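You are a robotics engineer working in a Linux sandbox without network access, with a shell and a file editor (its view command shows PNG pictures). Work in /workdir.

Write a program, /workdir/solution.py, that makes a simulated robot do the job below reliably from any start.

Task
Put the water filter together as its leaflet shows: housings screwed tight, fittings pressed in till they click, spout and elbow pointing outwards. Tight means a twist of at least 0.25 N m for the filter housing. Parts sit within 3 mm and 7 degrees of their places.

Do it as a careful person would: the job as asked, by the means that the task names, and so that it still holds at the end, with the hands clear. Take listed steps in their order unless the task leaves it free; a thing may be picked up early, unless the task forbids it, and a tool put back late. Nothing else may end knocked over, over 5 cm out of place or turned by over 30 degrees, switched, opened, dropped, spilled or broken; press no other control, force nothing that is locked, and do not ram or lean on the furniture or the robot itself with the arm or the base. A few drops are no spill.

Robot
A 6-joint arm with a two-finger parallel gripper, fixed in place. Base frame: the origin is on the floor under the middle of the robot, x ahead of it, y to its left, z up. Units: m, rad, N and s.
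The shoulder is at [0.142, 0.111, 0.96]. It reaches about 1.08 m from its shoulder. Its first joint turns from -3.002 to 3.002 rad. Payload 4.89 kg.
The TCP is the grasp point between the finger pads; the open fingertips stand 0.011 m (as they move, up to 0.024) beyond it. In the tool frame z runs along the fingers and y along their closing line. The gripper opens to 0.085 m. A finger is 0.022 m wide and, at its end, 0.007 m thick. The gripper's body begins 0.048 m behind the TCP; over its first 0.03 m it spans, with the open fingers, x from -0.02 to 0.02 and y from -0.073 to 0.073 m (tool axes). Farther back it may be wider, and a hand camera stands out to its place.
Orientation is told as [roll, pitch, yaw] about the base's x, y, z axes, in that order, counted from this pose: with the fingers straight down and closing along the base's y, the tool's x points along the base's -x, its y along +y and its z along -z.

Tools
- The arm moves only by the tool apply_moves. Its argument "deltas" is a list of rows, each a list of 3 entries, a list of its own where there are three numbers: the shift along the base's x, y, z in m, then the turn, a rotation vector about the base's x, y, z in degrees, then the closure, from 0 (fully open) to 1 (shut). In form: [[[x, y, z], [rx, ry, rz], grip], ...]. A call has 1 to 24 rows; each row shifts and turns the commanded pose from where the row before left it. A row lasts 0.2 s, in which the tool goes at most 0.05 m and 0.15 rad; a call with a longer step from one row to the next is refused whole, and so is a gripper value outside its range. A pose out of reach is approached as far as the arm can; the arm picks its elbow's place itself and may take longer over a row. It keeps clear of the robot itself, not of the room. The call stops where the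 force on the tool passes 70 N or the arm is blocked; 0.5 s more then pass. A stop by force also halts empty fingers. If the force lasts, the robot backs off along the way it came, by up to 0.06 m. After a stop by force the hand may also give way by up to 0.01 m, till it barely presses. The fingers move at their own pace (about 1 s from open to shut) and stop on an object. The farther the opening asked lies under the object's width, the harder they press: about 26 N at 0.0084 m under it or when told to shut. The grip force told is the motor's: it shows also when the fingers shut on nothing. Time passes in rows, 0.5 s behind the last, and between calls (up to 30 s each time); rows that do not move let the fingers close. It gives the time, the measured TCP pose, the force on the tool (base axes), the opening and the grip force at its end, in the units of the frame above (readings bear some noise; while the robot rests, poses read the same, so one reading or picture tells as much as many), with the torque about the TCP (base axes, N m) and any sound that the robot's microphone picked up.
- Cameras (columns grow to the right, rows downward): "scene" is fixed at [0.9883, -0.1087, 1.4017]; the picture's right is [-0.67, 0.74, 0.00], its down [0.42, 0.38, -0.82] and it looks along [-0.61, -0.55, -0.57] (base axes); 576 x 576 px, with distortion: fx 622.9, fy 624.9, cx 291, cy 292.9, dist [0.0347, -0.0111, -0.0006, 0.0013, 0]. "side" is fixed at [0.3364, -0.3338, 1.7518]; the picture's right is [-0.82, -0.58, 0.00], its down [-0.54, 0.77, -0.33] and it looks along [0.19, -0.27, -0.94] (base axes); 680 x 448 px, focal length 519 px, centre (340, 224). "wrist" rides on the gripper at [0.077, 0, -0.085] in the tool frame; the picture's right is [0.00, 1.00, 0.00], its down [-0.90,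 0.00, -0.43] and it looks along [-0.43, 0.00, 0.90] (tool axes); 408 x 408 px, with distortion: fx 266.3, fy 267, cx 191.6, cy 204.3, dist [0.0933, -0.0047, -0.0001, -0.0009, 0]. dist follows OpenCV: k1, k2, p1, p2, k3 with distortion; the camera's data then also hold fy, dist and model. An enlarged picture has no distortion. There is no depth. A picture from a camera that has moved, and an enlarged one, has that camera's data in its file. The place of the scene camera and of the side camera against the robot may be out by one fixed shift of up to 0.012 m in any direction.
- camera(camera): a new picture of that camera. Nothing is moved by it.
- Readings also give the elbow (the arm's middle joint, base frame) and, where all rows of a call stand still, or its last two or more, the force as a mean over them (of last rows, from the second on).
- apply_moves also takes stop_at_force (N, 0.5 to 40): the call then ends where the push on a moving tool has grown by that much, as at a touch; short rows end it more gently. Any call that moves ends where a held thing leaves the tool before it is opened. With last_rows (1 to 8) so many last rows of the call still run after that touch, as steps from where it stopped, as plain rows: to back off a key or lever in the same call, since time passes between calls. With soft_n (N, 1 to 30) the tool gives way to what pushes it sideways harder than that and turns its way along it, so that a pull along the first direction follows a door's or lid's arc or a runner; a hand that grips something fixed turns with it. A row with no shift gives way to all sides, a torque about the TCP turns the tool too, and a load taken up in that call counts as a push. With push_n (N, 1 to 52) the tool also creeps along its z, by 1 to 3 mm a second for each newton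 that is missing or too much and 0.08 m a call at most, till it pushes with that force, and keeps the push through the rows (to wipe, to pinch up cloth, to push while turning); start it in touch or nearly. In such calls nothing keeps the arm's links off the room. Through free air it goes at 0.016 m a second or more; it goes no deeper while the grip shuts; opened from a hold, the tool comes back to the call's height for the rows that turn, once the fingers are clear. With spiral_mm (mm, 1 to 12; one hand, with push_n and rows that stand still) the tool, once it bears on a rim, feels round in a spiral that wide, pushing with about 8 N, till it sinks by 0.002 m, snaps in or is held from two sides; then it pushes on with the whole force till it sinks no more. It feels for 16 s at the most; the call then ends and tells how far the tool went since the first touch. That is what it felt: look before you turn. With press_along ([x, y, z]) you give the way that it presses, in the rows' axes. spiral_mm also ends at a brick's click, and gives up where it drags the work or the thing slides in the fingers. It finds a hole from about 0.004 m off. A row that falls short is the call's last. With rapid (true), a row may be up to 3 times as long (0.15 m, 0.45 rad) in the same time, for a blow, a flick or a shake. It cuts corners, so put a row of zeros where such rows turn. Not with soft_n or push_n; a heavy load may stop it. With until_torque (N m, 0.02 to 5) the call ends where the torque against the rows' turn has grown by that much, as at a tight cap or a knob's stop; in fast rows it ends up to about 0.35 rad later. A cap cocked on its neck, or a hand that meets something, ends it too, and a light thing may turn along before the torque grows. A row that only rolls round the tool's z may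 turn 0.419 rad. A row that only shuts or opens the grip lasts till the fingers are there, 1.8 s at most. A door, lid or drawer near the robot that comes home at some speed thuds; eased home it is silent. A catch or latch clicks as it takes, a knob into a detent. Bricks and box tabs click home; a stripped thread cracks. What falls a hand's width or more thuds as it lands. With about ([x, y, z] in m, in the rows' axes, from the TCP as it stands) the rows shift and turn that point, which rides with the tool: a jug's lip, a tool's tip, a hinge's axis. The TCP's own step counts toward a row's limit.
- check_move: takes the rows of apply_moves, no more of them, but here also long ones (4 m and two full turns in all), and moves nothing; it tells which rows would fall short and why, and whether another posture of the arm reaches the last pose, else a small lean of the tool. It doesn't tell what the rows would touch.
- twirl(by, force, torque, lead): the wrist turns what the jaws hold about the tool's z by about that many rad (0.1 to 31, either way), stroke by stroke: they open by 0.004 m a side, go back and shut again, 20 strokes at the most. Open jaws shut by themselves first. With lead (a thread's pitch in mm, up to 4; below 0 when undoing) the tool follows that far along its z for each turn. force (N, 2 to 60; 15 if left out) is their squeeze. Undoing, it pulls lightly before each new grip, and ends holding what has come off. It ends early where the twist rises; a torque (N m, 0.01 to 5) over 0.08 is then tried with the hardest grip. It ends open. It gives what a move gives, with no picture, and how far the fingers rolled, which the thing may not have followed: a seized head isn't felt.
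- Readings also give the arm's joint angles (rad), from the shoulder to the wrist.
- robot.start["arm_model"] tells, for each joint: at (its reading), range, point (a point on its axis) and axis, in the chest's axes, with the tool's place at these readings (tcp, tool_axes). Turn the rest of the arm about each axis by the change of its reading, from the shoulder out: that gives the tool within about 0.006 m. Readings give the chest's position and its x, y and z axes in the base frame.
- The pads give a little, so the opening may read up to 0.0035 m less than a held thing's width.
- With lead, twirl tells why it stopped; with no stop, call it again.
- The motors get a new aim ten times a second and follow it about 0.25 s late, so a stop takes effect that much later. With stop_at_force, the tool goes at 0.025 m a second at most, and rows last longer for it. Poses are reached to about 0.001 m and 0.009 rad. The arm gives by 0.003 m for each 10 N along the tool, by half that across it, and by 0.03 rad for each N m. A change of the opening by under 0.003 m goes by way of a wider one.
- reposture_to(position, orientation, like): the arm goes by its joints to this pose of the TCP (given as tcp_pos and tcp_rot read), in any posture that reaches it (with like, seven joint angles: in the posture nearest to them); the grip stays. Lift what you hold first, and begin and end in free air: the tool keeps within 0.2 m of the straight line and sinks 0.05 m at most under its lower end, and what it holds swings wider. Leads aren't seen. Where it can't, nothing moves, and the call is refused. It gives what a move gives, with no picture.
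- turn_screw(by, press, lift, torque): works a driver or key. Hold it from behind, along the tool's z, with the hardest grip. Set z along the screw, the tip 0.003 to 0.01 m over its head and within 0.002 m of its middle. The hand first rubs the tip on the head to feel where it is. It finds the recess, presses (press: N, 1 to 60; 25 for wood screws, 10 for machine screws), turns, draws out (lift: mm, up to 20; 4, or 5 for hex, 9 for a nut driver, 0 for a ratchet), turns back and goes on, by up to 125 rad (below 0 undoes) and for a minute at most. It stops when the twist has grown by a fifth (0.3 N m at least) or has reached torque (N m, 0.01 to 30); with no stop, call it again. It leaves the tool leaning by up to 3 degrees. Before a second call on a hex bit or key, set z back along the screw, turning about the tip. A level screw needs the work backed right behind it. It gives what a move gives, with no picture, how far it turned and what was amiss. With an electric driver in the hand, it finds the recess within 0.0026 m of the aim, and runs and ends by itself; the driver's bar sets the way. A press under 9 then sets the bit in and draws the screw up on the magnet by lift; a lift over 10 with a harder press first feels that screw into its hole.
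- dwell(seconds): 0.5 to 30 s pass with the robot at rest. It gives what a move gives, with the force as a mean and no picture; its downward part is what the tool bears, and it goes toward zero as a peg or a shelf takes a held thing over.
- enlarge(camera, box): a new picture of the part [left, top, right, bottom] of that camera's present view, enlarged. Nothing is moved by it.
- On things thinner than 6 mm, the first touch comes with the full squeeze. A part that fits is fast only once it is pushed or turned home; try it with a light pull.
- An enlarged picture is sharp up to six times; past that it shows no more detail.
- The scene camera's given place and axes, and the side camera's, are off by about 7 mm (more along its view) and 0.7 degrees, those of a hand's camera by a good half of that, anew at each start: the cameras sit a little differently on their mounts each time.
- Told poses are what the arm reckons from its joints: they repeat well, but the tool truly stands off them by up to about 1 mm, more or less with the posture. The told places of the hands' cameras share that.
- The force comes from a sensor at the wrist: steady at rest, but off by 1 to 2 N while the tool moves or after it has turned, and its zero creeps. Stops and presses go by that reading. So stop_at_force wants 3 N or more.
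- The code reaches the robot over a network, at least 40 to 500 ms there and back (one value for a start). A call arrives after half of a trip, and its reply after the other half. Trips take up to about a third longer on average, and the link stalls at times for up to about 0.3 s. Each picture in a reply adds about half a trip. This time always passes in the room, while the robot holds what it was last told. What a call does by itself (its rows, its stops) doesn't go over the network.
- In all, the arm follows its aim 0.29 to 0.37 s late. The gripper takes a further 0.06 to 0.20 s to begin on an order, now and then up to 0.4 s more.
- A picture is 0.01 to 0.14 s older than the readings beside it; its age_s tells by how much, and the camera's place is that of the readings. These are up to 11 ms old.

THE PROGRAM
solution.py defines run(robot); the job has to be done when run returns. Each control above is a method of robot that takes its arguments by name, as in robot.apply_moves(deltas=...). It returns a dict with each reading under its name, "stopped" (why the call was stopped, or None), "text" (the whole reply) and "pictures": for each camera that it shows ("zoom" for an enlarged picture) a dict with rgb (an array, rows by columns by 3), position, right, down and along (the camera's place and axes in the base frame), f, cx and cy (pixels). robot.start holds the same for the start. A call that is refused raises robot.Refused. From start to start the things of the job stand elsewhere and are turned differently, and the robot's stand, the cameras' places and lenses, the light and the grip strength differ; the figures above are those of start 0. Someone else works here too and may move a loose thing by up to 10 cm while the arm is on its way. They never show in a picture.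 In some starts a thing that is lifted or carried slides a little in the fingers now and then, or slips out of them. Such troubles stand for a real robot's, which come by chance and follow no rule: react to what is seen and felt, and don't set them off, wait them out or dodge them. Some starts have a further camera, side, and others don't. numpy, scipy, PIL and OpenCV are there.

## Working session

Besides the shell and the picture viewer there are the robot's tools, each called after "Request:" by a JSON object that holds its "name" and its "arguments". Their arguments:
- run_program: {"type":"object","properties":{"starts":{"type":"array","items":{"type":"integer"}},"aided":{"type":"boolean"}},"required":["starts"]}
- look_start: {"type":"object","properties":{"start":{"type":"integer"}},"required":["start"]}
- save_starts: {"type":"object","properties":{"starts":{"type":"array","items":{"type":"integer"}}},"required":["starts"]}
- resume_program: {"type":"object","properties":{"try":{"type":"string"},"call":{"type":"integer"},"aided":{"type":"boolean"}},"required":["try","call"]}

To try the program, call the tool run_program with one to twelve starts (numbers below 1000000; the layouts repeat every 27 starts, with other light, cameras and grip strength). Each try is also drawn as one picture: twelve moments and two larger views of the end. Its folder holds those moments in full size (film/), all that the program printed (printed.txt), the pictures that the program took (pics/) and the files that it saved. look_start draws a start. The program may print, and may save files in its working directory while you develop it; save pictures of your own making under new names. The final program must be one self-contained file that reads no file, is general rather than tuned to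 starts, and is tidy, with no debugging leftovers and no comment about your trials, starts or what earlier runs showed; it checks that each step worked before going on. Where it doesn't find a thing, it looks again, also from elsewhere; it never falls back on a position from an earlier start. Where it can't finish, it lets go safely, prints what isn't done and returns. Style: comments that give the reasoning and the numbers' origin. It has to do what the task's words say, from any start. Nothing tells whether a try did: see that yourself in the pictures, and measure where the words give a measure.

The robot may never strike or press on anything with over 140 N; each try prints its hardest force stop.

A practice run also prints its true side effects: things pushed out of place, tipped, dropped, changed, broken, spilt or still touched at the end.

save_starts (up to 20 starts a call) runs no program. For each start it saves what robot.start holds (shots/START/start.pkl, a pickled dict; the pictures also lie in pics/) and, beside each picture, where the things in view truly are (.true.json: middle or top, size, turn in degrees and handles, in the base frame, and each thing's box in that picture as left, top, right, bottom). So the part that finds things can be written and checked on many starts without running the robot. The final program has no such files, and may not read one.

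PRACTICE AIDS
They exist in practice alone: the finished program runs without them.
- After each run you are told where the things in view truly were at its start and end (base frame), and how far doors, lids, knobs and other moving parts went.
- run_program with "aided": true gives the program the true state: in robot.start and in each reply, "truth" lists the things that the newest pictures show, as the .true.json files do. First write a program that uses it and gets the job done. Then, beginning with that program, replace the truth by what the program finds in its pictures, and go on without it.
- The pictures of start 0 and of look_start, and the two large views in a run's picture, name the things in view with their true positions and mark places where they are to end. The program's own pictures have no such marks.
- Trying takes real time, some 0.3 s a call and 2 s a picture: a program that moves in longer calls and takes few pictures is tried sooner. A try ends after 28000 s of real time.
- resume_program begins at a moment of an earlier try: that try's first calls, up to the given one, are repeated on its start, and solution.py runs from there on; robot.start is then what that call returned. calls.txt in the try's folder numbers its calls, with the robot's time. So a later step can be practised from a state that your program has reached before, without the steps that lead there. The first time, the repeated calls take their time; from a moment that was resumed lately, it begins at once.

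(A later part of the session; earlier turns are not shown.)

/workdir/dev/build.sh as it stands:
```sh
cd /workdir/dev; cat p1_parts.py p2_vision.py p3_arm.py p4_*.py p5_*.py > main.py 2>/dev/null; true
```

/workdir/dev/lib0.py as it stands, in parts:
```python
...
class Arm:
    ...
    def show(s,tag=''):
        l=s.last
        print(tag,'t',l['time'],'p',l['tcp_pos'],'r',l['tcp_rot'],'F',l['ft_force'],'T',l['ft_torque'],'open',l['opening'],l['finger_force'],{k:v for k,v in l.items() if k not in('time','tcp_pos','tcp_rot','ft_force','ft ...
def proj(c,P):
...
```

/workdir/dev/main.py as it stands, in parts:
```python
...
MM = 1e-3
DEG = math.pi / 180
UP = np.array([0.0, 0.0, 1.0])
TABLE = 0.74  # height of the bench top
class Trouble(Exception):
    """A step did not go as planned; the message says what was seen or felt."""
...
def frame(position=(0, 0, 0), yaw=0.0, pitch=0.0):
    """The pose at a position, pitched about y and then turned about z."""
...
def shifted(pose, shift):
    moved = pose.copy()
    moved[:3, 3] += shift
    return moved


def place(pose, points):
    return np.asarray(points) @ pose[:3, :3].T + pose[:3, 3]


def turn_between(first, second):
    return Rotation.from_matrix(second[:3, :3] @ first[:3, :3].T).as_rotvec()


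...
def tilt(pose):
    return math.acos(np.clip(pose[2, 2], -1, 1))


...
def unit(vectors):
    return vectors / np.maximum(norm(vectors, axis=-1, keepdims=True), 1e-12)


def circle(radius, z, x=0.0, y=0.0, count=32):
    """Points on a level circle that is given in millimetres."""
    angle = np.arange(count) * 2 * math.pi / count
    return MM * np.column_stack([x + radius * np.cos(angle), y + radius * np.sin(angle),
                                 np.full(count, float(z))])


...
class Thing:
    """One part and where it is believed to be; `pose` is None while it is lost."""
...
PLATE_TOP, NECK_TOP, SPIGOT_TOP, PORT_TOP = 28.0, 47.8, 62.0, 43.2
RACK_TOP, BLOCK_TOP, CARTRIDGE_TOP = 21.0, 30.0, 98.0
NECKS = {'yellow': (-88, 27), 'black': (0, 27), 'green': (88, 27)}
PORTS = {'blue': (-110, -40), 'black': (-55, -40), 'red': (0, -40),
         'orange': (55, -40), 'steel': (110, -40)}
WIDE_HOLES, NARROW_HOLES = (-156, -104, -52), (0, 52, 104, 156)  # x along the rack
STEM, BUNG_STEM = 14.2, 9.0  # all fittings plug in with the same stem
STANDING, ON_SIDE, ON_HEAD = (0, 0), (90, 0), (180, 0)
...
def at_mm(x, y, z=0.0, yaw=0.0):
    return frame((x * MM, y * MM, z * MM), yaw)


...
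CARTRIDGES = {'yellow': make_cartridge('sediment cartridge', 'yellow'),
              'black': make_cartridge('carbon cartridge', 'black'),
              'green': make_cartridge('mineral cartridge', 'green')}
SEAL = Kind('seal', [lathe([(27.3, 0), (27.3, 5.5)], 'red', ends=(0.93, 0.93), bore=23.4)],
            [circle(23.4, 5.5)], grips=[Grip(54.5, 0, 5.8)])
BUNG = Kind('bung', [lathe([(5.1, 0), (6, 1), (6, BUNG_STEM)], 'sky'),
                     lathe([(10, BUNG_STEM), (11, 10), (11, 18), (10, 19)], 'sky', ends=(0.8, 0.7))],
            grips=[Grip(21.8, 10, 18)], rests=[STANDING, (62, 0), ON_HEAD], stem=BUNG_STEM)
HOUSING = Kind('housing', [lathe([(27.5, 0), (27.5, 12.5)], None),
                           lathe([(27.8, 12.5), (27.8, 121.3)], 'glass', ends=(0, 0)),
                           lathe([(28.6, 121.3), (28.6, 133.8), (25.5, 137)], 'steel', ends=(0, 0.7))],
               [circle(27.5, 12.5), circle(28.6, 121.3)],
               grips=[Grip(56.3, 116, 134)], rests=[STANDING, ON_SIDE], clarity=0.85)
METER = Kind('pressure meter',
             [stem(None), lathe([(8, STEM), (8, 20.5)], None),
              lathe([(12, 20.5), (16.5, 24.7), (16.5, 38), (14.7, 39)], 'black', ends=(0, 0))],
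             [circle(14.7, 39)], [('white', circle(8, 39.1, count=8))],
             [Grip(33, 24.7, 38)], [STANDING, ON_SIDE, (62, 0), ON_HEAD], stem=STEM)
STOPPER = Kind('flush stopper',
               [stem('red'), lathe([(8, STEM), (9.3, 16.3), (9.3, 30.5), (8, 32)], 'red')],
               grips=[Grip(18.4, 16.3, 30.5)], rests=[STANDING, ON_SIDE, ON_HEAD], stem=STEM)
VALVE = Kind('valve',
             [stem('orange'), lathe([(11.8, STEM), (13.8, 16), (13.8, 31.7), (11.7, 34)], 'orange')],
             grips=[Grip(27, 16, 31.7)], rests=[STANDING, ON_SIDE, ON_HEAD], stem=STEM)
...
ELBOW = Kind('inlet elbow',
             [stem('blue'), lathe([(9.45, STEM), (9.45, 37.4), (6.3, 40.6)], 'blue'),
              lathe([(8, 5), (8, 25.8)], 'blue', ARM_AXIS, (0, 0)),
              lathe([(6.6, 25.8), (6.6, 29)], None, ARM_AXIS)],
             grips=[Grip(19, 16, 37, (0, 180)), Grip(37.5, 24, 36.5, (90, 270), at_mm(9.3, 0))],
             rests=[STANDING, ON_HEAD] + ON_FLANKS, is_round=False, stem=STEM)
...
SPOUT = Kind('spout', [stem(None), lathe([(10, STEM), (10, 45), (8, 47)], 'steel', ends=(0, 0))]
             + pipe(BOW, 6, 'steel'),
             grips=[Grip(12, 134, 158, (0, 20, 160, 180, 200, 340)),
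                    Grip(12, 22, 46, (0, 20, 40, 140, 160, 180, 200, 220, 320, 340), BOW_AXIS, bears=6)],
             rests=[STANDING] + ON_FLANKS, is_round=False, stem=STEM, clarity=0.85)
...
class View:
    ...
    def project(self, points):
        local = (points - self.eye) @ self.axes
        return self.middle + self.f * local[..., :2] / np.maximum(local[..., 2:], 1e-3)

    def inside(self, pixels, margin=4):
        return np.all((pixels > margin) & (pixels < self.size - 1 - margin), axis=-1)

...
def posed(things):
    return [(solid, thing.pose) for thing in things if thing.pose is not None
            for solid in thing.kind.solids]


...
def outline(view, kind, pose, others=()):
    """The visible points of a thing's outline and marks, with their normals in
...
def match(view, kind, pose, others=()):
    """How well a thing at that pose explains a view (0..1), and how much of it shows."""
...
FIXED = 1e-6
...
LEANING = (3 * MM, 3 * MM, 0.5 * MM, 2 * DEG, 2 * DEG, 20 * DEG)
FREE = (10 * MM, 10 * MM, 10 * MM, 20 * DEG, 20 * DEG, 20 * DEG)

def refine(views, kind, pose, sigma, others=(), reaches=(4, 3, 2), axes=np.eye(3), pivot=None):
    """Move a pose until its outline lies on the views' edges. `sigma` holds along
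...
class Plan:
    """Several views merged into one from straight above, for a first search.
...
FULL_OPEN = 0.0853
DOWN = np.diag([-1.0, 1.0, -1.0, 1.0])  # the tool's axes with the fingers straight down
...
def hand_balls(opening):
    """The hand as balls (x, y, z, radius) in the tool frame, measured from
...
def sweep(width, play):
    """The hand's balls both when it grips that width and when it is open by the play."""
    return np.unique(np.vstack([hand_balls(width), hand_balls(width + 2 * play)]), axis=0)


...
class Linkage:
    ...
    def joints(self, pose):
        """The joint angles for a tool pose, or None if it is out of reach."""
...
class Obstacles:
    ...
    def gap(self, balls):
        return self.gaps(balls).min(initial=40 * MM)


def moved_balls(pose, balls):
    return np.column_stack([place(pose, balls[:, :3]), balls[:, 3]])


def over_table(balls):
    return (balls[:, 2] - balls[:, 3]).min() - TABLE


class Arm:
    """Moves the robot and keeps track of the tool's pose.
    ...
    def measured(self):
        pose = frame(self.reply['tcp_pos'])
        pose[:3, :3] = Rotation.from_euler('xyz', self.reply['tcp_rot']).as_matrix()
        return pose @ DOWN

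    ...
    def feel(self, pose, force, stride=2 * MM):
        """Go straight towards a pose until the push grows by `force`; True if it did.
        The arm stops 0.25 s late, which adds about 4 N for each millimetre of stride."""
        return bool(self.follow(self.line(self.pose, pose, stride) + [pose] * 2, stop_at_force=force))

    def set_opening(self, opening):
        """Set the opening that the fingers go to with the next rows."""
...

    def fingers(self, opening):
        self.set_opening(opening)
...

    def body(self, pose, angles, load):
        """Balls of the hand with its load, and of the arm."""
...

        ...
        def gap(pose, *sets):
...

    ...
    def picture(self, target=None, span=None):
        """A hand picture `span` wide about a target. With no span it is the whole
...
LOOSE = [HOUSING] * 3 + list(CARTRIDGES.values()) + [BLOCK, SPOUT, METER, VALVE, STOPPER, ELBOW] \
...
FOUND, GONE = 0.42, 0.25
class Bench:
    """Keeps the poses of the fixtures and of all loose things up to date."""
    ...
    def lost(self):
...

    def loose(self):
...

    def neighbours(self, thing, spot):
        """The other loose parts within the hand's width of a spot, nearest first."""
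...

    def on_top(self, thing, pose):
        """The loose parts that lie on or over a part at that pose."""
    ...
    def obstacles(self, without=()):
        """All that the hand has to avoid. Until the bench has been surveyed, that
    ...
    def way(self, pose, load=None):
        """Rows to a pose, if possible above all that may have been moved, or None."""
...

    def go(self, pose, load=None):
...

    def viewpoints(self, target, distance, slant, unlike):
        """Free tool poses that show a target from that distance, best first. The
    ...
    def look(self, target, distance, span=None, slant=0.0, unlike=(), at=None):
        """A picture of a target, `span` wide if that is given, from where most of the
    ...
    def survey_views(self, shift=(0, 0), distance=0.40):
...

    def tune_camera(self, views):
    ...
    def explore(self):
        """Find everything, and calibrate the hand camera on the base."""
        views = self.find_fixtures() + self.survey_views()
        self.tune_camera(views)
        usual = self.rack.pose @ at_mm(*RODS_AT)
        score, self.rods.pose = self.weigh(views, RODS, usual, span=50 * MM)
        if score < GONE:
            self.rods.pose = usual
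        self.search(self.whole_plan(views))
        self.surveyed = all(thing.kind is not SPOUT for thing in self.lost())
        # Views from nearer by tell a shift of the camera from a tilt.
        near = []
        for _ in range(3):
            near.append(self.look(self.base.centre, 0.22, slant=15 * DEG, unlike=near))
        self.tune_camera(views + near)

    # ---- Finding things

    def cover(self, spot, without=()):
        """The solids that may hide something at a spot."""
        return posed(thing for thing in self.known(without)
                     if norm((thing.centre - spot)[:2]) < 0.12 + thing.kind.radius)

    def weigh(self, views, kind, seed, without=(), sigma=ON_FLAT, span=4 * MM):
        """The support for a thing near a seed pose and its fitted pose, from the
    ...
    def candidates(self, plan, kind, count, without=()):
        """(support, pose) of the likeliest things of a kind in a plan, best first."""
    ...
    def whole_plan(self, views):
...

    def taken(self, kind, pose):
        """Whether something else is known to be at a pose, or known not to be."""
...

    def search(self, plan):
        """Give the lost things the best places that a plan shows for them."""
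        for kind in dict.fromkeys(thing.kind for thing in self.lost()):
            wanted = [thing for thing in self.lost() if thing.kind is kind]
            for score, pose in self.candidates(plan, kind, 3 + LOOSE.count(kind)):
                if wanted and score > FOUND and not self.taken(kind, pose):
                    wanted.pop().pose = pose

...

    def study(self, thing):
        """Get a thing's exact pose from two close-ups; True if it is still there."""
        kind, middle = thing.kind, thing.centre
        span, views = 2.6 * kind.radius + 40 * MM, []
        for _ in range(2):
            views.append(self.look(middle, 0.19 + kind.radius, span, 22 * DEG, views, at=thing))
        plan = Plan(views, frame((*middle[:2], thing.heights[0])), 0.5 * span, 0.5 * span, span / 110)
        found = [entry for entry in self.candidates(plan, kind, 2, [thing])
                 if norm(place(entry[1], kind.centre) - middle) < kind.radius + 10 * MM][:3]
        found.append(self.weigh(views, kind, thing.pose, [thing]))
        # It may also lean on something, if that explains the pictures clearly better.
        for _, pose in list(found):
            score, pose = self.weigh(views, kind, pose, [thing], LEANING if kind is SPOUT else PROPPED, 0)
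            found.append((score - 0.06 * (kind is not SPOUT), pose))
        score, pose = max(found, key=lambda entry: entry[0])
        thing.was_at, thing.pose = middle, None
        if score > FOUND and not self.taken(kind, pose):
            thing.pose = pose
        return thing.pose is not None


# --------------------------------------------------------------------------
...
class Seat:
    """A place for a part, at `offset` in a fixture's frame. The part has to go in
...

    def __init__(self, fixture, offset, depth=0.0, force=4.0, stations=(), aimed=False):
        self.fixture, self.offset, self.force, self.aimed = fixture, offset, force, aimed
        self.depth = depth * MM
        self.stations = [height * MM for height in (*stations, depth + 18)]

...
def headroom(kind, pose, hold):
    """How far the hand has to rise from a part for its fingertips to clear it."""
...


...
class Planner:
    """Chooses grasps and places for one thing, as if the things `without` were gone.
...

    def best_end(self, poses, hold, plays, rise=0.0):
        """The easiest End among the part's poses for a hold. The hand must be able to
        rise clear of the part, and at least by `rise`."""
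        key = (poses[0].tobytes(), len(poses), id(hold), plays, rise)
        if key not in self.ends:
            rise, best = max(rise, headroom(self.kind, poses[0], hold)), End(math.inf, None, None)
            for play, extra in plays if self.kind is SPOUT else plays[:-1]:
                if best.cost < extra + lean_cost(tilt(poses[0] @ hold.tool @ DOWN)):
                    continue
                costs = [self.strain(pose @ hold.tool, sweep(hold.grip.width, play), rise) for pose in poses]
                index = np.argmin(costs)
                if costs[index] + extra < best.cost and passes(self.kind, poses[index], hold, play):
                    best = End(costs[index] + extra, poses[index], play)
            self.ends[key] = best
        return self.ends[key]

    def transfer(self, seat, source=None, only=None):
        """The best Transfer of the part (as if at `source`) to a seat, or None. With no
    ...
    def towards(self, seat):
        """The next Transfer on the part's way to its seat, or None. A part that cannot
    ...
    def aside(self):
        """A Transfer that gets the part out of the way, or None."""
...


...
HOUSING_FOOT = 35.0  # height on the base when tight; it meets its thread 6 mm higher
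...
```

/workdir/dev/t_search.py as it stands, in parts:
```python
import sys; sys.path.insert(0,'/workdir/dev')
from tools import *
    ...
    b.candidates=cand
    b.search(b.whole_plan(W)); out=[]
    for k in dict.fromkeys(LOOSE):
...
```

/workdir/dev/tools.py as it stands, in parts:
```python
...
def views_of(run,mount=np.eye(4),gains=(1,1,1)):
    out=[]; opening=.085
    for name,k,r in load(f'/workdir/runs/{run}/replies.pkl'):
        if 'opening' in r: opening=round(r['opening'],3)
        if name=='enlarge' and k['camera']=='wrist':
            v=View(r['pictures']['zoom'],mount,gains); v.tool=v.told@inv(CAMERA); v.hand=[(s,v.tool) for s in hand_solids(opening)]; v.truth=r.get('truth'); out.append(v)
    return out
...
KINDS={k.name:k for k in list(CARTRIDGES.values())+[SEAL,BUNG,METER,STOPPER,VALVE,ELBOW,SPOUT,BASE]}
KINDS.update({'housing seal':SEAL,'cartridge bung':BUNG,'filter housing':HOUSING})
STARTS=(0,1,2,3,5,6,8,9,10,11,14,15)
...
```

```bash
cd /workdir/dev; cat > p4_c_hand.py <<'E'


# --------------------------------------------------------------------------
# Handling: taking a part, watching it in the fingers and setting it in
# --------------------------------------------------------------------------

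SQUEEZE = 10 * MM  # the grip is at its hardest from 8.4 mm under a part's width on
WHOLE = 1.0  # a span that gives the hand camera's whole view
# Where to try next when a part has come down on the rim; chamfers catch about 1.4 mm.
DIPS = np.vstack([np.zeros((2, 3)), circle(1.4, 0, count=4), circle(2.8, 0, count=6)])
TIGHT = 0.4  # N m; 0.25 is asked for, and the wrist's reading is not exact
# Freedom of a part along (level, closing line, up): as the fingers shut on it
# while it rests, and later, when it can only slide down or swing between the pads.
SETTLING = (1.5 * MM, 0.5 * MM, FIXED, 0.5 * DEG, 0.5 * DEG, 2 * DEG)
SLIDING = (0.3 * MM, 0.2 * MM, 6 * MM, 0.3 * DEG, 6 * DEG, 3 * DEG)


class Handler:
    """Carries out one Transfer at a time."""

    def __init__(self, bench):
        self.bench, self.arm = bench, bench.arm
        self.move = None
        self.taken_at = None  # the tool's pose when the fingers shut
        self.in_hand = None  # the held part's pose in the tool frame
        self.first_fit = None

    @property
    def kind(self):
        return self.bench.held.kind

    def load(self):
        return np.vstack([hand_balls(self.arm.opening), moved_balls(self.in_hand, self.kind.balls)])

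    def has_part(self):
        """Empty fingers shut by the whole SQUEEZE."""
        return self.arm.opening > self.move.hold.grip.width - 0.7 * SQUEEZE

    def check_grip(self):
        if not self.has_part():
            raise Trouble('the fingers are empty')

    def look_in_hand(self):
        centre = place(self.arm.pose @ self.in_hand, self.kind.centre)
        return self.arm.picture(centre, 2.4 * self.kind.radius + 30 * MM)

    def fit_in_hand(self, view, in_hand, sigma, others=()):
        """The held part's pose in the tool frame, fitted to a view, and its match."""
        tool = self.arm.pose
        level = unit(np.cross(tool[:3, 1], UP))
        axes = np.column_stack([level, tool[:3, 1], np.cross(level, tool[:3, 1])])
        pose = refine([view], self.kind, tool @ in_hand, sigma, others, (8, 5, 3, 2), axes, self.move.hold.middle)
        return inv(tool) @ pose, match(view, self.kind, pose, others)[0]

    def take(self, thing, move):
        """Come down on a part, after a last look at it from right above, and grip it."""
        arm, bench, kind, hold = self.arm, self.bench, thing.kind, move.hold
        thing.pose = move.source.pose
        arm.fingers(hold.grip.width + 2 * move.source.play)
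        above = headroom(kind, thing.pose, hold) * UP
        bench.go(shifted(thing.pose @ hold.tool, above))
        if bench.check([arm.picture(thing.centre, WHOLE)]):
            raise Trouble('something nearby has moved')
        view, others = arm.picture(thing.centre, 2.4 * kind.radius + 30 * MM), bench.cover(thing.centre, [thing])
        pose = refine([view], kind, thing.pose, (2 * MM, 2 * MM, FIXED, FIXED, FIXED, 2 * DEG), others,
                      (10, 6, 3, 2), pivot=hold.middle)
        if match(view, kind, pose, others)[0] < GONE:
            raise Trouble('it does not show under the hand')
        thing.pose, tool = pose, pose @ hold.tool
        arm.move(shifted(tool, above))
        if arm.feel(tool, 5) and arm.pose[2, 3] > tool[2, 3] + 1.5 * MM:
            arm.move(shifted(tool, above))
            raise Trouble('the hand met something on its way down')
        arm.fingers(hold.grip.width - SQUEEZE)
        bench.held, self.move, self.taken_at, self.in_hand = thing, move, arm.pose, inv(hold.tool)
        self.check_grip()
        view = self.look_in_hand()
        self.in_hand = self.fit_in_hand(view, self.in_hand, SETTLING, others)[0]
        self.first_fit = self.fit_in_hand(view, self.in_hand, SLIDING, others)[0]

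    def watch(self):
        """Note how the part has slid. Only the change since the first fit counts, so
        that errors of the part's model cancel."""
        self.check_grip()
        view, down = self.look_in_hand(), -self.arm.pose[2, :3]
        fits = []
        for drop in (0, 1.5, 3, 5, 7, 10, 14):
            fits.append(self.fit_in_hand(view, shifted(self.first_fit, drop * MM * down), SLIDING))
        fit, score = max(fits, key=lambda entry: entry[1])
        if score < GONE:
            raise Trouble('it does not show in the fingers')
        self.in_hand, self.first_fit = fit @ inv(self.first_fit) @ self.in_hand, fit

    def sight(self, view, seat):
        """The shift with which a view shows a seat. It holds the arm's own error at this
        posture, which is the same for the part in the hand."""
        fixture, spot = seat.fixture, seat.offset[:3, 3]
        others = self.bench.cover(seat.pose[:3, 3], [fixture])
        if self.bench.held:
            others += posed([Thing(self.kind, self.arm.pose @ self.in_hand)])
        pose = refine([view], fixture.kind, fixture.pose, (1.5 * MM, 1.5 * MM, FIXED, FIXED, FIXED, 0.1 * DEG),
                      others, (8, 5, 3, 2), pivot=spot)
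        return place(pose, spot) - place(fixture.pose, spot)

    def line_up(self, height, dip):
        """Look at the part and at its seat, and bring it over the seat at a height.
        Returns the tool's pose with the part home."""
        arm, seat, target = self.arm, self.move.seat, self.move.target.pose
        self.watch()
        if seat.depth:
            target = shifted(target, dip + self.sight(arm.picture(seat.pose[:3, 3], 0.13), seat))
        home = target @ inv(self.in_hand)
        balls = sweep(self.move.hold.grip.width, self.move.target.play)
        if not Planner(self.bench, self.bench.held).fits(home, balls):
            raise Trouble('it has slid too far in the fingers')
        if arm.feel(shifted(home, height * UP), 6, 4 * MM):
            raise Trouble('it met something over its seat')
        return home

    def bring(self):
        """Lift the part gently, since its stem may be in a hole, and take it to its seat."""
        arm, move = self.arm, self.move
        arm.move(shifted(arm.pose, (self.kind.stem + 5 * MM) * UP), 5 * MM)
        self.check_grip()
        first, *later = move.seat.stations
        self.bench.go(shifted(move.target.pose, first * UP) @ inv(self.in_hand), self.load())
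        for height in later:
            if arm.feel(shifted(self.line_up(first, DIPS[0]), height * UP), 5, 4 * MM):
                raise Trouble('it met something over its seat')

    def set_in(self):
        """Lower the part by feel until it has entered its seat, and press it home."""
        arm, seat = self.arm, self.move.seat
        for dip in DIPS:
            home = self.line_up(seat.depth + 4 * MM, dip)
            arm.heard = ''
            self.press(home, seat.force)
            if arm.pose[2, 3] - home[2, 3] < max(0.6 * seat.depth, 3 * MM):
                break
            arm.move(shifted(home, seat.stations[-1] * UP), 10 * MM)
        else:
            raise Trouble('it does not enter its seat')
        if 'snap' not in arm.heard and (seat.clicks or seat.force > 5 and arm.pose[2, 3] - home[2, 3] > 1 * MM):
            self.press(home, 18)
        if seat.clicks and 'snap' not in arm.heard:
            raise Trouble('it did not click')

    def press(self, home, force):
        """Go down to a touch. The arm gives by 0.3 mm for each newton, so the aim lies deeper."""
        touched = self.arm.feel(shifted(home, -(5 + 0.3 * force) * MM * UP), force, 1.5 * MM)
        self.check_grip()
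        if not touched:
            raise Trouble('it met nothing where its seat should be')

    def let_go(self, play):
        """Open the fingers and rise clear of the part, which stays where it is."""
        arm, thing = self.arm, self.bench.held
        self.bench.held, thing.pose = None, arm.pose @ self.in_hand
        arm.fingers(max(arm.opening, self.move.hold.grip.width) + 2 * play)
        arm.move(shifted(arm.pose, headroom(thing.kind, thing.pose, self.move.hold) * UP), 10 * MM)

    def give_back(self):
        """After trouble: put a held part back where it was taken, or note that it is gone."""
        arm, bench, thing = self.arm, self.bench, self.bench.held
        if thing is None:
            return
        if self.has_part():
            bench.go(shifted(self.taken_at, (self.kind.stem + 20 * MM) * UP), self.load())
            arm.feel(self.taken_at, 5)
        empty = not self.has_part()
        self.let_go(self.move.source.play)
        if empty:
            thing.was_at, thing.pose = (self.taken_at[:3, 3] + arm.pose[:3, 3]) / 2, None

    def screw(self):
        """Screw the held housing down its thread of 3 mm pitch, about two turns."""
        arm = self.arm
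        for _ in range(2):
            stopped = arm.take(arm.robot.twirl(by=20, force=25, torque=TIGHT, lead=3))
            arm.pose = arm.measured()
            arm.set_opening(arm.opening)
            if stopped:
                break
        self.in_hand = inv(arm.pose) @ shifted(self.move.seat.pose, -THREAD * MM * UP)
        self.let_go(0)
        if 'torque asked for' not in str(stopped):
            raise Trouble(f'the housing did not get tight ({stopped})')
E
cat > p5_job.py <<'E'


# --------------------------------------------------------------------------
# The job
# --------------------------------------------------------------------------

ATTEMPTS = 12  # moves and retries for one part


def steps(bench):
    """(kind, seat) of all parts in the order of the leaflet."""
    base = bench.base
    for x, y in NECKS.values():
        yield SEAL, Seat(base, at_mm(x, y, PLATE_TOP), NECK_TOP - PLATE_TOP, 4)
    for paint, (x, y) in NECKS.items():
        yield CARTRIDGES[paint], Seat(base, at_mm(x, y, NECK_TOP), SPIGOT_TOP - NECK_TOP, 6)
    for paint in NECKS:
        cartridge = bench.things[LOOSE.index(CARTRIDGES[paint])]
        yield BUNG, Seat(cartridge, at_mm(0, 0, CARTRIDGE_TOP - BUNG_STEM), BUNG_STEM, 8)
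    # A housing is first lined up over the bung, and is set down on the start of its thread.
    start = HOUSING_FOOT + THREAD
    for x, y in NECKS.values():
        yield HOUSING, Seat(base, at_mm(x, y, start), NECK_TOP - start, 4, (133,))
    # The spout's port is at the base's +x end and the elbow's at its -x end.
    for kind, paint, yaw in ((METER, 'black', None), (STOPPER, 'red', None), (VALVE, 'orange', None),
                             (SPOUT, 'steel', 0.0), (ELBOW, 'blue', math.pi)):
        yield kind, Seat(base, at_mm(*PORTS[paint], PORT_TOP - STEM, yaw or 0.0), STEM, 10,
                         aimed=yaw is not None, clicks=True)


def is_upright(hold):
    """Whether the tool's z lies on the part's axis, as it must for screwing."""
    return hold.family[2:] == (0, 0)


class Job:
    def __init__(self, robot):
        self.robot, self.arm = robot, Arm(robot)
        self.bench = Bench(self.arm)
        self.handler = Handler(self.bench)

    def choose(self, kind, seat):
        """The loose part of a kind that is easiest to bring to a seat."""
        def cost(thing):
            move = Planner(self.bench, thing).transfer(seat)
            return (move.cost if move else 10) + 5 * len(self.bench.on_top(thing, thing.pose))

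        things = [thing for thing in self.bench.loose() if thing.kind is kind]
        if not things:
            raise Trouble('it is nowhere to be seen')
        return min(things, key=cost) if len(things) > 1 else things[0]

    def blocker(self, thing, seat):
        """A loose part without which the thing could go its way."""
        near = self.bench.neighbours(thing, thing.centre) + self.bench.neighbours(thing, seat.pose[:3, 3])
        for count in range(1, len(near) + 1):
            if Planner(self.bench, thing, near[:count]).towards(seat):
                return near[count - 1]
        raise Trouble('found no way to take it')

    def carry_out(self, thing, move):
        handler = self.handler
        handler.take(thing, move)
        handler.bring()
        handler.set_in()

    def put_aside(self, thing):
        self.bench.confirm(thing)
        move = Planner(self.bench, thing).aside()
        if move is None:
            raise Trouble(f'the {thing.kind.name} is in the way')
        self.carry_out(thing, move)
        self.handler.let_go(move.target.play)

    def screw_down(self, thing, seat):
        """Tighten a housing that stands on its thread, with a new grip if it was held aslant."""
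        if not is_upright(self.handler.move.hold):
            self.handler.let_go(self.handler.move.target.play)
            thing.pose = seat.pose
            move = Planner(self.bench, thing).transfer(None, only=is_upright)
            if move is None:
                raise Trouble('the hand does not reach straight over it')
            self.handler.take(thing, move._replace(seat=seat))
        self.handler.screw()

    def inspect(self, thing, seat, pose):
        """Look from aslant whether a part sits at `pose` in its seat. The task allows
        3 mm and 7 degrees; a part of that is left for the error of the look."""
        bench, kind, views = self.bench, thing.kind, []
        thing.pose = pose
        for _ in range(3):
            view = bench.look(thing.centre, 0.19 + kind.radius, 2.4 * kind.radius + 70 * MM, 40 * DEG, views, thing)
            views.append(view)
            home, others = shifted(pose, self.handler.sight(view, seat)), bench.cover(thing.centre, [thing])
            fits = [refine([view], kind, shifted(home, rise * MM * UP), SEATED, others, pivot=(0, 0, 0))
                    for rise in range(0, 21, 2)]
            score, fit = max(((match(view, kind, fit, others)[0], fit) for fit in fits), key=lambda entry: entry[0])
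            turn = tilt(fit) if kind.is_round else norm(turn_between(home, fit))
            if score > FOUND and abs(fit[2, 3] - home[2, 3]) < 2.2 * MM and turn < 5 * DEG:
                return
        raise Trouble('it does not sit right')

    def advance(self, kind, seat):
        """Make one move towards getting a part of a kind into a seat; True once it is in."""
        bench = self.bench
        thing = self.choose(kind, seat)
        bench.confirm(thing)
        in_the_way = bench.on_top(thing, thing.pose) + bench.on_top(thing, seat.pose)
        move = None if in_the_way else Planner(bench, thing).towards(seat)
        if move is None:
            self.put_aside(in_the_way[0] if in_the_way else self.blocker(thing, seat))
            return False
        self.carry_out(thing, move)
        if move.seat is seat and kind is HOUSING:
            self.screw_down(thing, seat)
        else:
            self.handler.let_go(move.target.play)
        if move.seat is seat:
            self.inspect(thing, seat, shifted(move.target.pose, -THREAD * MM * UP * (kind is HOUSING)))
            thing.mounted = True
        return thing.mounted

    def mount(self, kind, seat):
        """Get a part into a seat, starting afresh after any trouble; True if it is in."""
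        for _ in range(ATTEMPTS):
            try:
                self.handler.give_back()
                self.bench.recover(kind)
                if self.advance(kind, seat):
                    return True
            except (Trouble, self.robot.Refused) as trouble:
                print(f'{kind.name}: {trouble}')
        return False

    def stand_clear(self):
        """End with the hand empty, open and well above the filter."""
        self.handler.give_back()
        self.bench.look(self.bench.base.centre, 0.42)
        self.arm.fingers(FULL_OPEN)


def run(robot):
    job = Job(robot)
    job.bench.explore()
    to_do = list(steps(job.bench))
    while to_do and job.mount(*to_do[0]):
        to_do.pop(0)
    job.stand_clear()
    print('Not done: ' + ', '.join(kind.name for kind, _ in to_do) if to_do else 'The filter is assembled.')
E
python3 - <<'E'
p='p1_parts.py'; s=open(p).read()
s=s.replace("STEM, BUNG_STEM = 14.2, 9.0","HOUSING_FOOT, THREAD = 35.0, 6.0  # a tight housing's height, and how far it is screwed down\nSTEM, BUNG_STEM = 14.2, 9.0")
open(p,'w').write(s)
p='p2_vision.py'; s=open(p).read()
s=s.replace("FREE = (10","SEATED = (0.2 * MM, 0.2 * MM, 5 * MM, 1 * DEG, 1 * DEG, 10 * DEG)\nFREE = (10")
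open(p,'w').write(s)
p='p4_b_plan.py'; s=open(p).read()
s=s.replace("stations=(), aimed=False):\n        self.fixture, self.offset, self.force, self.aimed = fixture, offset, force, aimed\n        self.depth = depth * MM\n","stations=(), aimed=False, clicks=False):\n        self.fixture, self.offset, self.depth, self.force = fixture, offset, depth * MM, force\n        self.aimed, self.clicks = aimed, clicks\n")
s=s.replace('''    def best_end(self''','''    def fits(self, tool, balls):
        """Whether the hand can be at a tool pose at all, with no margin."""
        angles = self.arm.linkage.joints(tool)
        if angles is None:
            return False
        balls = np.vstack(self.arm.body(tool, angles, balls))
        return min(over_table(balls), self.obstacles.gap(balls)) > -0.5 * MM

    def best_end(self''')
open(p,'w').write(s)
p='p4_a_bench.py'; s=open(p).read()
a=s.index("    def search(self"); b=s.index("    def study(self")
s=s[:a]+'''    def search(self, plan, closely=True):
        """Give the lost things the best places that a plan shows for them. Doubtful
        places count only if they stand up to a close look."""
        for kind in dict.fromkeys(thing.kind for thing in self.lost()):
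            wanted = [thing for thing in self.lost() if thing.kind is kind]
            for score, pose in self.candidates(plan, kind, 3 + LOOSE.count(kind)):
                if wanted and score > (GONE if closely else FOUND) and not self.taken(kind, pose):
                    wanted[-1].pose = pose
                    if score > FOUND or self.study(wanted[-1]):
                        wanted.pop()

    def check(self, views):
        """Mark as lost the loose things that the views should show but do not, and
        return them."""
        missing = []
        for thing in self.loose():
            others = self.cover(thing.centre, [thing])
            showing = [view for view in views if view.inside(view.project(thing.centre))
                       and outline(view, thing.kind, thing.pose, others)[2] > 0.6]
            if showing and self.weigh(showing, thing.kind, thing.pose, [thing])[0] < GONE:
                thing.was_at, thing.pose = thing.centre, None
                missing.append(thing)
        return missing

    def recover(self, needed=None):
        """Find whatever has newly got lost or is `needed`: about its last place, then all
        over the bench, then from other viewpoints. A fall may have upset its neighbours."""
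        if not any(thing.was_at is not None or needed in (None, thing.kind) for thing in self.lost()):
            return
        for thing in self.lost():
            if thing.pose is None and thing.was_at is not None:
                spot, views = np.append(thing.was_at[:2], TABLE), []
                for _ in range(2):
                    views.append(self.look(spot, 0.30, slant=12 * DEG, unlike=views))
                self.check(views)
                self.search(Plan(views, frame(spot), 0.17, 0.17))
        for shift, distance in (((-60, 40), 0.36), ((60, -50), 0.33), ((0, 0), 0.33)):
            if self.lost():
                views = self.survey_views(shift, distance)
                self.check(views)
                self.search(self.whole_plan(views))
        for thing in self.lost():
            thing.was_at = None
        self.refuted, self.surveyed = [], True

    def confirm(self, thing):
        if not self.study(thing):
            raise Trouble(f'the {thing.kind.name} is not where it was')

'''+s[b:]
s=s.replace('''            thing.pose = pose
        return thing.pose is not None''','''            thing.pose = pose
        else:
            self.refuted.append((kind, middle))
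        return thing.pose is not None''')
s=s.replace('''        self.search(self.whole_plan(views))
        self.surveyed = all(thing.kind is not SPOUT for thing in self.lost())
''','''        self.search(self.whole_plan(views), closely=False)
        spout = self.things[LOOSE.index(SPOUT)]
        self.surveyed = spout.pose is not None
''').replace('''        self.tune_camera(views + near)
''','''        self.tune_camera(views + near)
        # The spout is the tallest part and the faintest: its bow needs a close look.
        if spout.pose is not None:
            self.study(spout)
        self.search(self.whole_plan(views))
        self.recover()
''')
open(p,'w').write(s)
E
sh build.sh; python3 -c "import main"; sed -i 's/b.search(b.whole_plan(W))/b.search(b.whole_plan(W),False)/' t_search.py
cat > devrun.py <<'E'
"""dev only: runs main with logging against the truth, and state snapshots."""
import sys,time,pickle,os,traceback; sys.path.insert(0,'/workdir/dev')
import main; from main import *
from rec import Recorder
NAMES={'seal':'housing seal','bung':'cartridge bung','housing':'filter housing'}
class Ctx: job=None; truth=None; r=None; log=None; t0=0
def say(*a):
    Ctx.log.write('%4d %4.0f '%(Ctx.r.n,Ctx.r.time)+' '.join(str(x) for x in a)+'\n'); Ctx.log.flush()
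def f(v,k=1e3): return '['+' '.join('%.1f'%(x*k) for x in np.ravel(v))+']'
def vs(kind,pose):
    T=[t for t in (Ctx.r.truth or []) if t['name']==NAMES.get(kind.name,kind.name)]
    if not T or pose is None: return ''
    c=place(pose,kind.centre); t=min(T,key=lambda t:norm(c-t['centre']))
    return 'err'+f(c-t['centre'])+' tilt %.0f/%.0f'%(tilt(pose)/DEG,t['tilt'])
def state():
    j=Ctx.job; b=j.bench; h=j.handler; al=[b.base,b.rack,b.rods]+b.things
    return dict(n=Ctx.r.n,poses=[t.pose for t in al],mounted=[t.mounted for t in al],held=al.index(b.held) if b.held else None,in_hand=h.in_hand,first_fit=h.first_fit,
        middle=h.move.hold.middle if h.move else None,mount=j.arm.mount,gains=j.arm.gains,pose=j.arm.pose,closure=j.arm.closure,opening=j.arm.opening)
def snap(tag,**k):
    with open('states.pkl','ab') as o: pickle.dump(dict(state(),tag=tag,**k),o)
def wrap_(cls,name,after=None,before=None):
    fn=getattr(cls,name)
    def w(s,*a,**k):
        b=before(s,*a,**k) if before else None
        try: r=fn(s,*a,**k)
        except Trouble as e:
            if not hasattr(e,'seen'): e.seen=1; say('TROUBLE in',name,e); snap('trouble')
            raise
        if after: after(s,r,b,*a,**k)
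        return r
    setattr(cls,name,w)
scores=[]
def install():
    m0=main.match
    def match_(*a,**k):
        r=m0(*a,**k); scores.append(r); return r
    main.match=match_
    best=lambda:'best %.2f'%max([s for s,_ in scores],default=0)
    clear=lambda *a,**k:scores.clear()
    wrap_(Arm,'picture',lambda s,r,b,*a,**k:snap('picture',caller=sys._getframe(2).f_code.co_name))
    wrap_(Bench,'explore',lambda s,r,b:[say('mount',f(s.arm.mount[:3,3]))]+[say('  ',t.kind.name,'LOST' if t.pose is None else f(t.centre)+vs(t.kind,t.pose)) for t in [s.base]+s.things])
    wrap_(Bench,'search',lambda s,r,b,*a,**k:say('search; lost:',[t.kind.name for t in s.lost()]))
    wrap_(Bench,'check',lambda s,r,b,*a:r and say('check lost',[t.kind.name for t in r]))
    wrap_(Bench,'study',lambda s,r,b,t:say('study',t.kind.name,r,best(),'moved'+f(t.centre-b)+vs(t.kind,t.pose) if r else f(b)),lambda s,t:(clear(),t.centre)[1])
    def pre_take(s,t,m):
        say('take',t.kind.name,'cost %.1f'%m.cost,m.hold.family,'lean %.0f,%.0f'%tuple(tilt(e.pose@m.hold.tool@DOWN)/DEG for e in (m.source,m.target)),'play',m.source.play,'->',m.seat and (m.seat.fixture.kind.name,f(m.seat.offset[:3,3]))); clear()
    wrap_(Handler,'take',lambda s,r,b,t,m:say('  hover',f((t.pose-m.source.pose)[:2,3]),'open %.1f/%.1f'%(s.arm.reply['opening']*1e3,m.hold.grip.width*1e3),'settle',f(place(s.arm.pose@s.in_hand,t.kind.centre)-t.centre),f(turn_between(t.pose,s.arm.pose@s.in_hand),1/DEG),'scores %.2f %.2f'%(scores[-3][0],scores[-2][0]),vs(t.kind,s.arm.pose@s.in_hand)),pre_take)
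    wrap_(Handler,'watch',lambda s,r,b:say('  watch',best(),'slid',f(place(s.arm.pose@s.in_hand,s.kind.centre)-place(s.arm.pose@b,s.kind.centre)),f(turn_between(s.arm.pose@b,s.arm.pose@s.in_hand),1/DEG),'open %.1f'%(s.arm.reply['opening']*1e3),vs(s.kind,s.arm.pose@s.in_hand)),lambda s:(clear(),s.in_hand)[1])
    wrap_(Handler,'sight',lambda s,r,b,*a:say('  sight',f(r[:2])))
    wrap_(Handler,'press',lambda s,r,b,home,force:say('  press',force,'left',f((s.arm.pose-home)[:3,3]),'F',f(s.arm.reply['ft_force'],1),repr(s.arm.heard.split()[-3:])))
    wrap_(Handler,'screw',lambda s,r,b:say('  screwed'))
    for n in ('bring','set_in','line_up','let_go','give_back'): wrap_(Handler,n)
    t0=main.refine
    wrap_(Job,'inspect',lambda s,r,b,t,seat,pose:say('  inspect ok',best(),vs(t.kind,pose)),clear)
    wrap_(Job,'advance')
    wrap_(Job,'mount',lambda s,r,b,k,seat:(say('MOUNT',k.name,r,'real %.0f'%(time.time()-Ctx.t0)),snap('mounted')),lambda s,k,seat:snap('begin'))
    i0=Job.__init__
    def init(s,robot): i0(s,robot); Ctx.job=s
    Job.__init__=init
def begin(robot):
    Ctx.r=Recorder(robot); Ctx.log=open('log.txt','w'); Ctx.t0=time.time(); install(); return Ctx.r
def full(robot,limit=None):
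    r=begin(robot)
    if limit:
        s0=main.steps; main.steps=lambda b:list(s0(b))[:limit]
    try: main.run(r)
    except Exception: say(traceback.format_exc()); print(traceback.format_exc()[-600:])
    print('sim %.0f real %.0f'%(r.time,time.time()-Ctx.t0))
def resumed(robot,run,call,limit=None):
    from rec import load
    S=[s for s in load(f'/workdir/runs/{run}/states.pkl') if s['n']==call][-1]
    first=load(f'/workdir/runs/{run}/replies.pkl')[0][2]
    r=begin(robot); now=r.start; r.start=first
    j=Job(r); j.arm.reply=now; b=j.bench; b.surveyed=True
    for t,p,m in zip([b.base,b.rack,b.rods]+b.things,S['poses'],S['mounted']): t.pose,t.mounted=p,m
    j.arm.mount,j.arm.gains,j.arm.pose,j.arm.closure=S['mount'],S['gains'],S['pose'],S['closure']
    r.n=call
    try:
        for k,seat in list(steps(b))[sum(S['mounted']):limit]:
            if not j.mount(k,seat): break
        j.stand_clear()
    except Exception: say(traceback.format_exc()); print(traceback.format_exc()[-600:])
E
cat > rec.py <<'E'
"""dev only: record every call and reply."""
import pickle, time, numpy as np
class Recorder:
    def __init__(s, robot):
        s._r=robot; s.start=robot.start; s.Refused=robot.Refused; s.f=open('replies.pkl','wb'); s.n=0; s.time=0; s.truth=robot.start.get('truth')
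        pickle.dump(('start',{},robot.start),s.f); s.f.flush(); s.t0=time.time()
    def __getattr__(s,name):
        fn=getattr(s._r,name)
        def call(**k):
            s.n+=1; r=fn(**k); s.time=r.get('time',s.time); s.truth=r.get('truth') or s.truth
            pickle.dump((name,k,r),s.f); s.f.flush()
            return r
        return call
def load(fn):
    out=[]
    with open(fn,'rb') as f:
        while True:
            try: out.append(pickle.load(f))
            except (EOFError,pickle.UnpicklingError): return out
E
cat > ../solution.py <<'E'
import sys; sys.path.insert(0,'/workdir/dev')
import devrun
def run(robot):
    devrun.full(robot, limit=5)
E
python3 -c "import devrun; devrun.install()"; rm -rf ../runs/00[2-9]* ../runs/011*
```

```text
(no output)
```

```bash
cd /workdir; sed -i 's/limit=5/limit=7/' solution.py; cat solution.py
```

```text
import sys; sys.path.insert(0,'/workdir/dev')
import devrun
def run(robot):
    devrun.full(robot, limit=7)
```

Request:
{"name": "run_program", "arguments": {"starts": [0,1,2,6], "aided": true}}

```text
start 0: the program ran to its end; ended at 441 s after 226 calls; force stops 0; side effects: none; picture: runs/013_start0/film.png
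truly, at the start (base frame, m): filter base middle [0.462, -0.661, 0.771], turned 1.0 degrees; housing seal middle [0.439, -0.829, 0.743], turned -57.0 degrees; sediment cartridge middle [0.626, -0.461, 0.789], turned -9.0 degrees; cartridge bung middle [0.538, -0.524, 0.749], turned 61.0 degrees; housing seal middle [0.35, -0.812, 0.743], turned -27.0 degrees; carbon cartridge middle [0.674, -0.726, 0.789], turned 112.0 degrees; cartridge bung middle [0.485, -0.821, 0.749], turned 136.0 degrees; housing seal middle [0.216, -0.825, 0.743], turned -139.0 degrees; mineral cartridge middle [0.733, -0.547, 0.789], turned -125.0 degrees; cartridge bung middle [0.297, -0.646, 0.749], turned -169.0 degrees; filter housing middle [0.135, -0.508, 0.809], turned -10.0 degrees; filter housing middle [0.204, -0.644, 0.809], turned 75.0 degrees; filter housing middle [0.226, -0.728, 0.809], turned -9.0 degrees; inlet elbow middle [0.639, -0.595, 0.749], turned -80.0 degrees; pressure meter middle [0.264, -0.56, 0.76], turned -112.0 degrees; flush stopper middle [0.287, -0.812, 0.756], turned 102.0 degrees
truly, at the end (base frame, m): filter base middle [0.462, -0.661, 0.771], turned 1.0 degrees; housing seal middle [0.549, -0.632, 0.771], turned 20.0 degrees; sediment cartridge middle [0.373, -0.636, 0.837], turned -40.0 degrees; cartridge bung middle [0.372, -0.636, 0.886], turned 72.0 degrees; housing seal middle [0.373, -0.636, 0.771], turned -42.0 degrees; carbon cartridge middle [0.461, -0.634, 0.837], turned 87.0 degrees; cartridge bung middle [0.485, -0.821, 0.749], turned 136.0 degrees; housing seal middle [0.461, -0.634, 0.771], turned -164.0 degrees; mineral cartridge middle [0.549, -0.632, 0.837], turned -136.0 degrees; cartridge bung middle [0.297, -0.646, 0.749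], turned -169.0 degrees; filter housing middle [0.135, -0.508, 0.809], turned -10.0 degrees; filter housing middle [0.204, -0.644, 0.809], turned 75.0 degrees; filter housing middle [0.226, -0.728, 0.809], turned -9.0 degrees; inlet elbow middle [0.639, -0.595, 0.749], turned -80.0 degrees; pressure meter middle [0.264, -0.56, 0.76], turned -112.0 degrees; flush stopper middle [0.287, -0.812, 0.756], turned 102.0 degrees
The filter is assembled.
sim 440 real 377

start 1: the program ran to its end; ended at 490 s after 227 calls; force stops 0; side effects: none; picture: runs/013_start1/film.png
truly, at the start (base frame, m): filter base middle [0.559, 0.507, 0.771], turned -88.0 degrees; housing seal middle [0.691, 0.583, 0.743], turned 170.0 degrees; sediment cartridge middle [0.523, 0.686, 0.789], turned 107.0 degrees; cartridge bung middle [0.55, 0.755, 0.749], turned -71.0 degrees; housing seal middle [0.701, 0.493, 0.743], turned 93.0 degrees; carbon cartridge middle [0.601, 0.698, 0.789], turned -174.0 degrees; cartridge bung middle [0.36, 0.742, 0.749], turned 150.0 degrees; housing seal middle [0.722, 0.338, 0.743], turned 175.0 degrees; mineral cartridge middle [0.426, 0.744, 0.789], turned 175.0 degrees; cartridge bung middle [0.677, 0.421, 0.749], turned -85.0 degrees; filter housing middle [0.476, 0.283, 0.809], turned -66.0 degrees; filter housing middle [0.38, 0.253, 0.809], turned -97.0 degrees; filter housing middle [0.623, 0.298, 0.809], turned -113.0 degrees; inlet elbow middle [0.34, 0.592, 0.749], turned 121.0 degrees; pressure meter middle [0.451, 0.356, 0.76], turned 15.0 degrees; flush stopper middle [0.334, 0.41, 0.756], turned 116.0 degrees
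truly, at the end (base frame, m): filter base middle [0.559, 0.507, 0.771], turned -88.0 degrees; housing seal middle [0.586, 0.508, 0.771], turned 172.0 degrees; sediment cartridge middle [0.583, 0.595, 0.837], turned 101.0 degrees; cartridge bung middle [0.55, 0.755, 0.749], turned -71.0 degrees; housing seal middle [0.584, 0.596, 0.771], turned 96.0 degrees; carbon cartridge middle [0.586, 0.508, 0.837], turned 170.0 degrees; cartridge bung middle [0.583, 0.595, 0.886], turned 125.0 degrees; housing seal middle [0.589, 0.419, 0.771], turned -126.0 degrees; mineral cartridge middle [0.589, 0.42, 0.837], turned 161.0 degrees; cartridge bung middle [0.677, 0.421, 0.749], turned -85.0 degrees; filter housing middle [0.476, 0.283, 0.809], turned -66.0 degrees; filter housing middle [0.38, 0.253, 0.809], turned -97.0 degrees; filter housing middle [0.623, 0.298, 0.809], turned -113.0 degrees; inlet elbow middle [0.34, 0.592, 0.749], turned 121.0 degrees; pressure meter middle [0.451, 0.356, 0.76], turned 15.0 degrees; flush stopper middle [0.334, 0.41, 0.756], turned 116.0 degrees
The filter is assembled.
sim 489 real 404

start 2: the program ran to its end; ended at 183 s after 116 calls; force stops 0; side effects: none; picture: runs/013_start2/film.png
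truly, at the start (base frame, m): filter base middle [0.445, -0.65, 0.771], turned 180.0 degrees; housing seal middle [0.505, -0.831, 0.743], turned 113.0 degrees; sediment cartridge middle [0.63, -0.716, 0.789], turned 53.0 degrees; cartridge bung middle [0.721, -0.69, 0.749], turned 65.0 degrees; housing seal middle [0.402, -0.795, 0.743], turned 16.0 degrees; carbon cartridge middle [0.685, -0.549, 0.789], turned -131.0 degrees; cartridge bung middle [0.405, -0.436, 0.749], turned 126.0 degrees; housing seal middle [0.251, -0.833, 0.743], turned 87.0 degrees; mineral cartridge middle [0.698, -0.468, 0.789], turned -160.0 degrees; cartridge bung middle [0.491, -0.553, 0.749], turned 27.0 degrees; filter housing middle [0.2, -0.485, 0.809], turned -174.0 degrees; filter housing middle [0.219, -0.586, 0.809], turned -69.0 degrees; filter housing middle [0.171, -0.69, 0.809], turned -3.0 degrees; inlet elbow middle [0.243, -0.732, 0.749], turned -24.0 degrees; pressure meter middle [0.302, -0.766, 0.76], turned 37.0 degrees; flush stopper middle [0.604, -0.462, 0.763], turned 151.0 degrees
truly, at the end (base frame, m): filter base middle [0.445, -0.65, 0.771], turned 180.0 degrees; housing seal middle [0.505, -0.831, 0.743], turned 113.0 degrees; sediment cartridge middle [0.63, -0.716, 0.789], turned 53.0 degrees; cartridge bung middle [0.721, -0.69, 0.749], turned 65.0 degrees; housing seal middle [0.402, -0.795, 0.743], turned 16.0 degrees; carbon cartridge middle [0.685, -0.549, 0.789], turned -131.0 degrees; cartridge bung middle [0.405, -0.436, 0.749], turned 126.0 degrees; housing seal middle [0.251, -0.833, 0.743], turned 87.0 degrees; mineral cartridge middle [0.698, -0.468, 0.789], turned -160.0 degrees; cartridge bung middle [0.491, -0.553, 0.749], turned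 27.0 degrees; filter housing middle [0.2, -0.485, 0.809], turned -174.0 degrees; filter housing middle [0.219, -0.586, 0.809], turned -69.0 degrees; filter housing middle [0.171, -0.69, 0.809], turned -3.0 degrees; inlet elbow middle [0.243, -0.732, 0.749], turned -24.0 degrees; pressure meter middle [0.302, -0.766, 0.76], turned 37.0 degrees; flush stopper middle [0.604, -0.462, 0.763], turned 151.0 degrees
seal: found no way to take it
seal: found no way to take it
seal: found no way to take it
seal: found no way to take it
seal: found no way to take it
seal: found no way to take it
seal: found no way to take it
seal: found no way to take it
seal: found no way to take it
seal: found no way to take it
seal: found no way to take it
seal: found no way to take it
Not done: seal, seal, seal, sediment cartridge, carbon cartridge, mineral cartridge, bung
sim 183 real 206

start 6: the program ran to its end; ended at 489 s after 225 calls; force stops 0; side effects: none; picture: runs/013_start6/film.png
truly, at the start (base frame, m): filter base middle [0.486, -0.603, 0.771], turned -179.0 degrees; housing seal middle [0.491, -0.751, 0.743], turned -113.0 degrees; sediment cartridge middle [0.526, -0.497, 0.789], turned -94.0 degrees; cartridge bung middle [0.502, -0.383, 0.749], turned 31.0 degrees; housing seal middle [0.398, -0.743, 0.743], turned 140.0 degrees; carbon cartridge middle [0.772, -0.776, 0.789], turned -39.0 degrees; cartridge bung middle [0.627, -0.438, 0.761], turned -102.0 degrees; housing seal middle [0.258, -0.77, 0.743], turned -60.0 degrees; mineral cartridge middle [0.752, -0.517, 0.789], turned 120.0 degrees; cartridge bung middle [0.361, -0.407, 0.749], turned -77.0 degrees; filter housing middle [0.28, -0.558, 0.809], turned 179.0 degrees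; filter housing middle [0.218, -0.65, 0.809], turned 163.0 degrees; filter housing middle [0.173, -0.466, 0.809], turned -160.0 degrees; inlet elbow middle [0.688, -0.479, 0.749], turned 124.0 degrees; pressure meter middle [0.303, -0.684, 0.76], turned -33.0 degrees; flush stopper middle [0.297, -0.504, 0.756], turned -169.0 degrees
truly, at the end (base frame, m): filter base middle [0.486, -0.603, 0.771], turned -179.0 degrees; housing seal middle [0.487, -0.63, 0.771], turned -111.0 degrees; sediment cartridge middle [0.575, -0.628, 0.837], turned -89.0 degrees; cartridge bung middle [0.575, -0.628, 0.886], turned 43.0 degrees; housing seal middle [0.575, -0.628, 0.771], turned 158.0 degrees; carbon cartridge middle [0.487, -0.63, 0.837], turned -49.0 degrees; cartridge bung middle [0.627, -0.438, 0.761], turned -102.0 degrees; housing seal middle [0.399, -0.631, 0.771], turned -25.0 degrees; mineral cartridge middle [0.399, -0.631, 0.837], turned 86.0 degrees; cartridge bung middle [0.361, -0.407, 0.749], turned -77.0 degrees; filter housing middle [0.28, -0.558, 0.809], turned 179.0 degrees; filter housing middle [0.218, -0.65, 0.809], turned 163.0 degrees; filter housing middle [0.173, -0.466, 0.809], turned -160.0 degrees; inlet elbow middle [0.688, -0.479, 0.749], turned 124.0 degrees; pressure meter middle [0.303, -0.684, 0.76], turned -33.0 degrees; flush stopper middle [0.297, -0.504, 0.756], turned -169.0 degrees
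The filter is assembled.
sim 488 real 399
```

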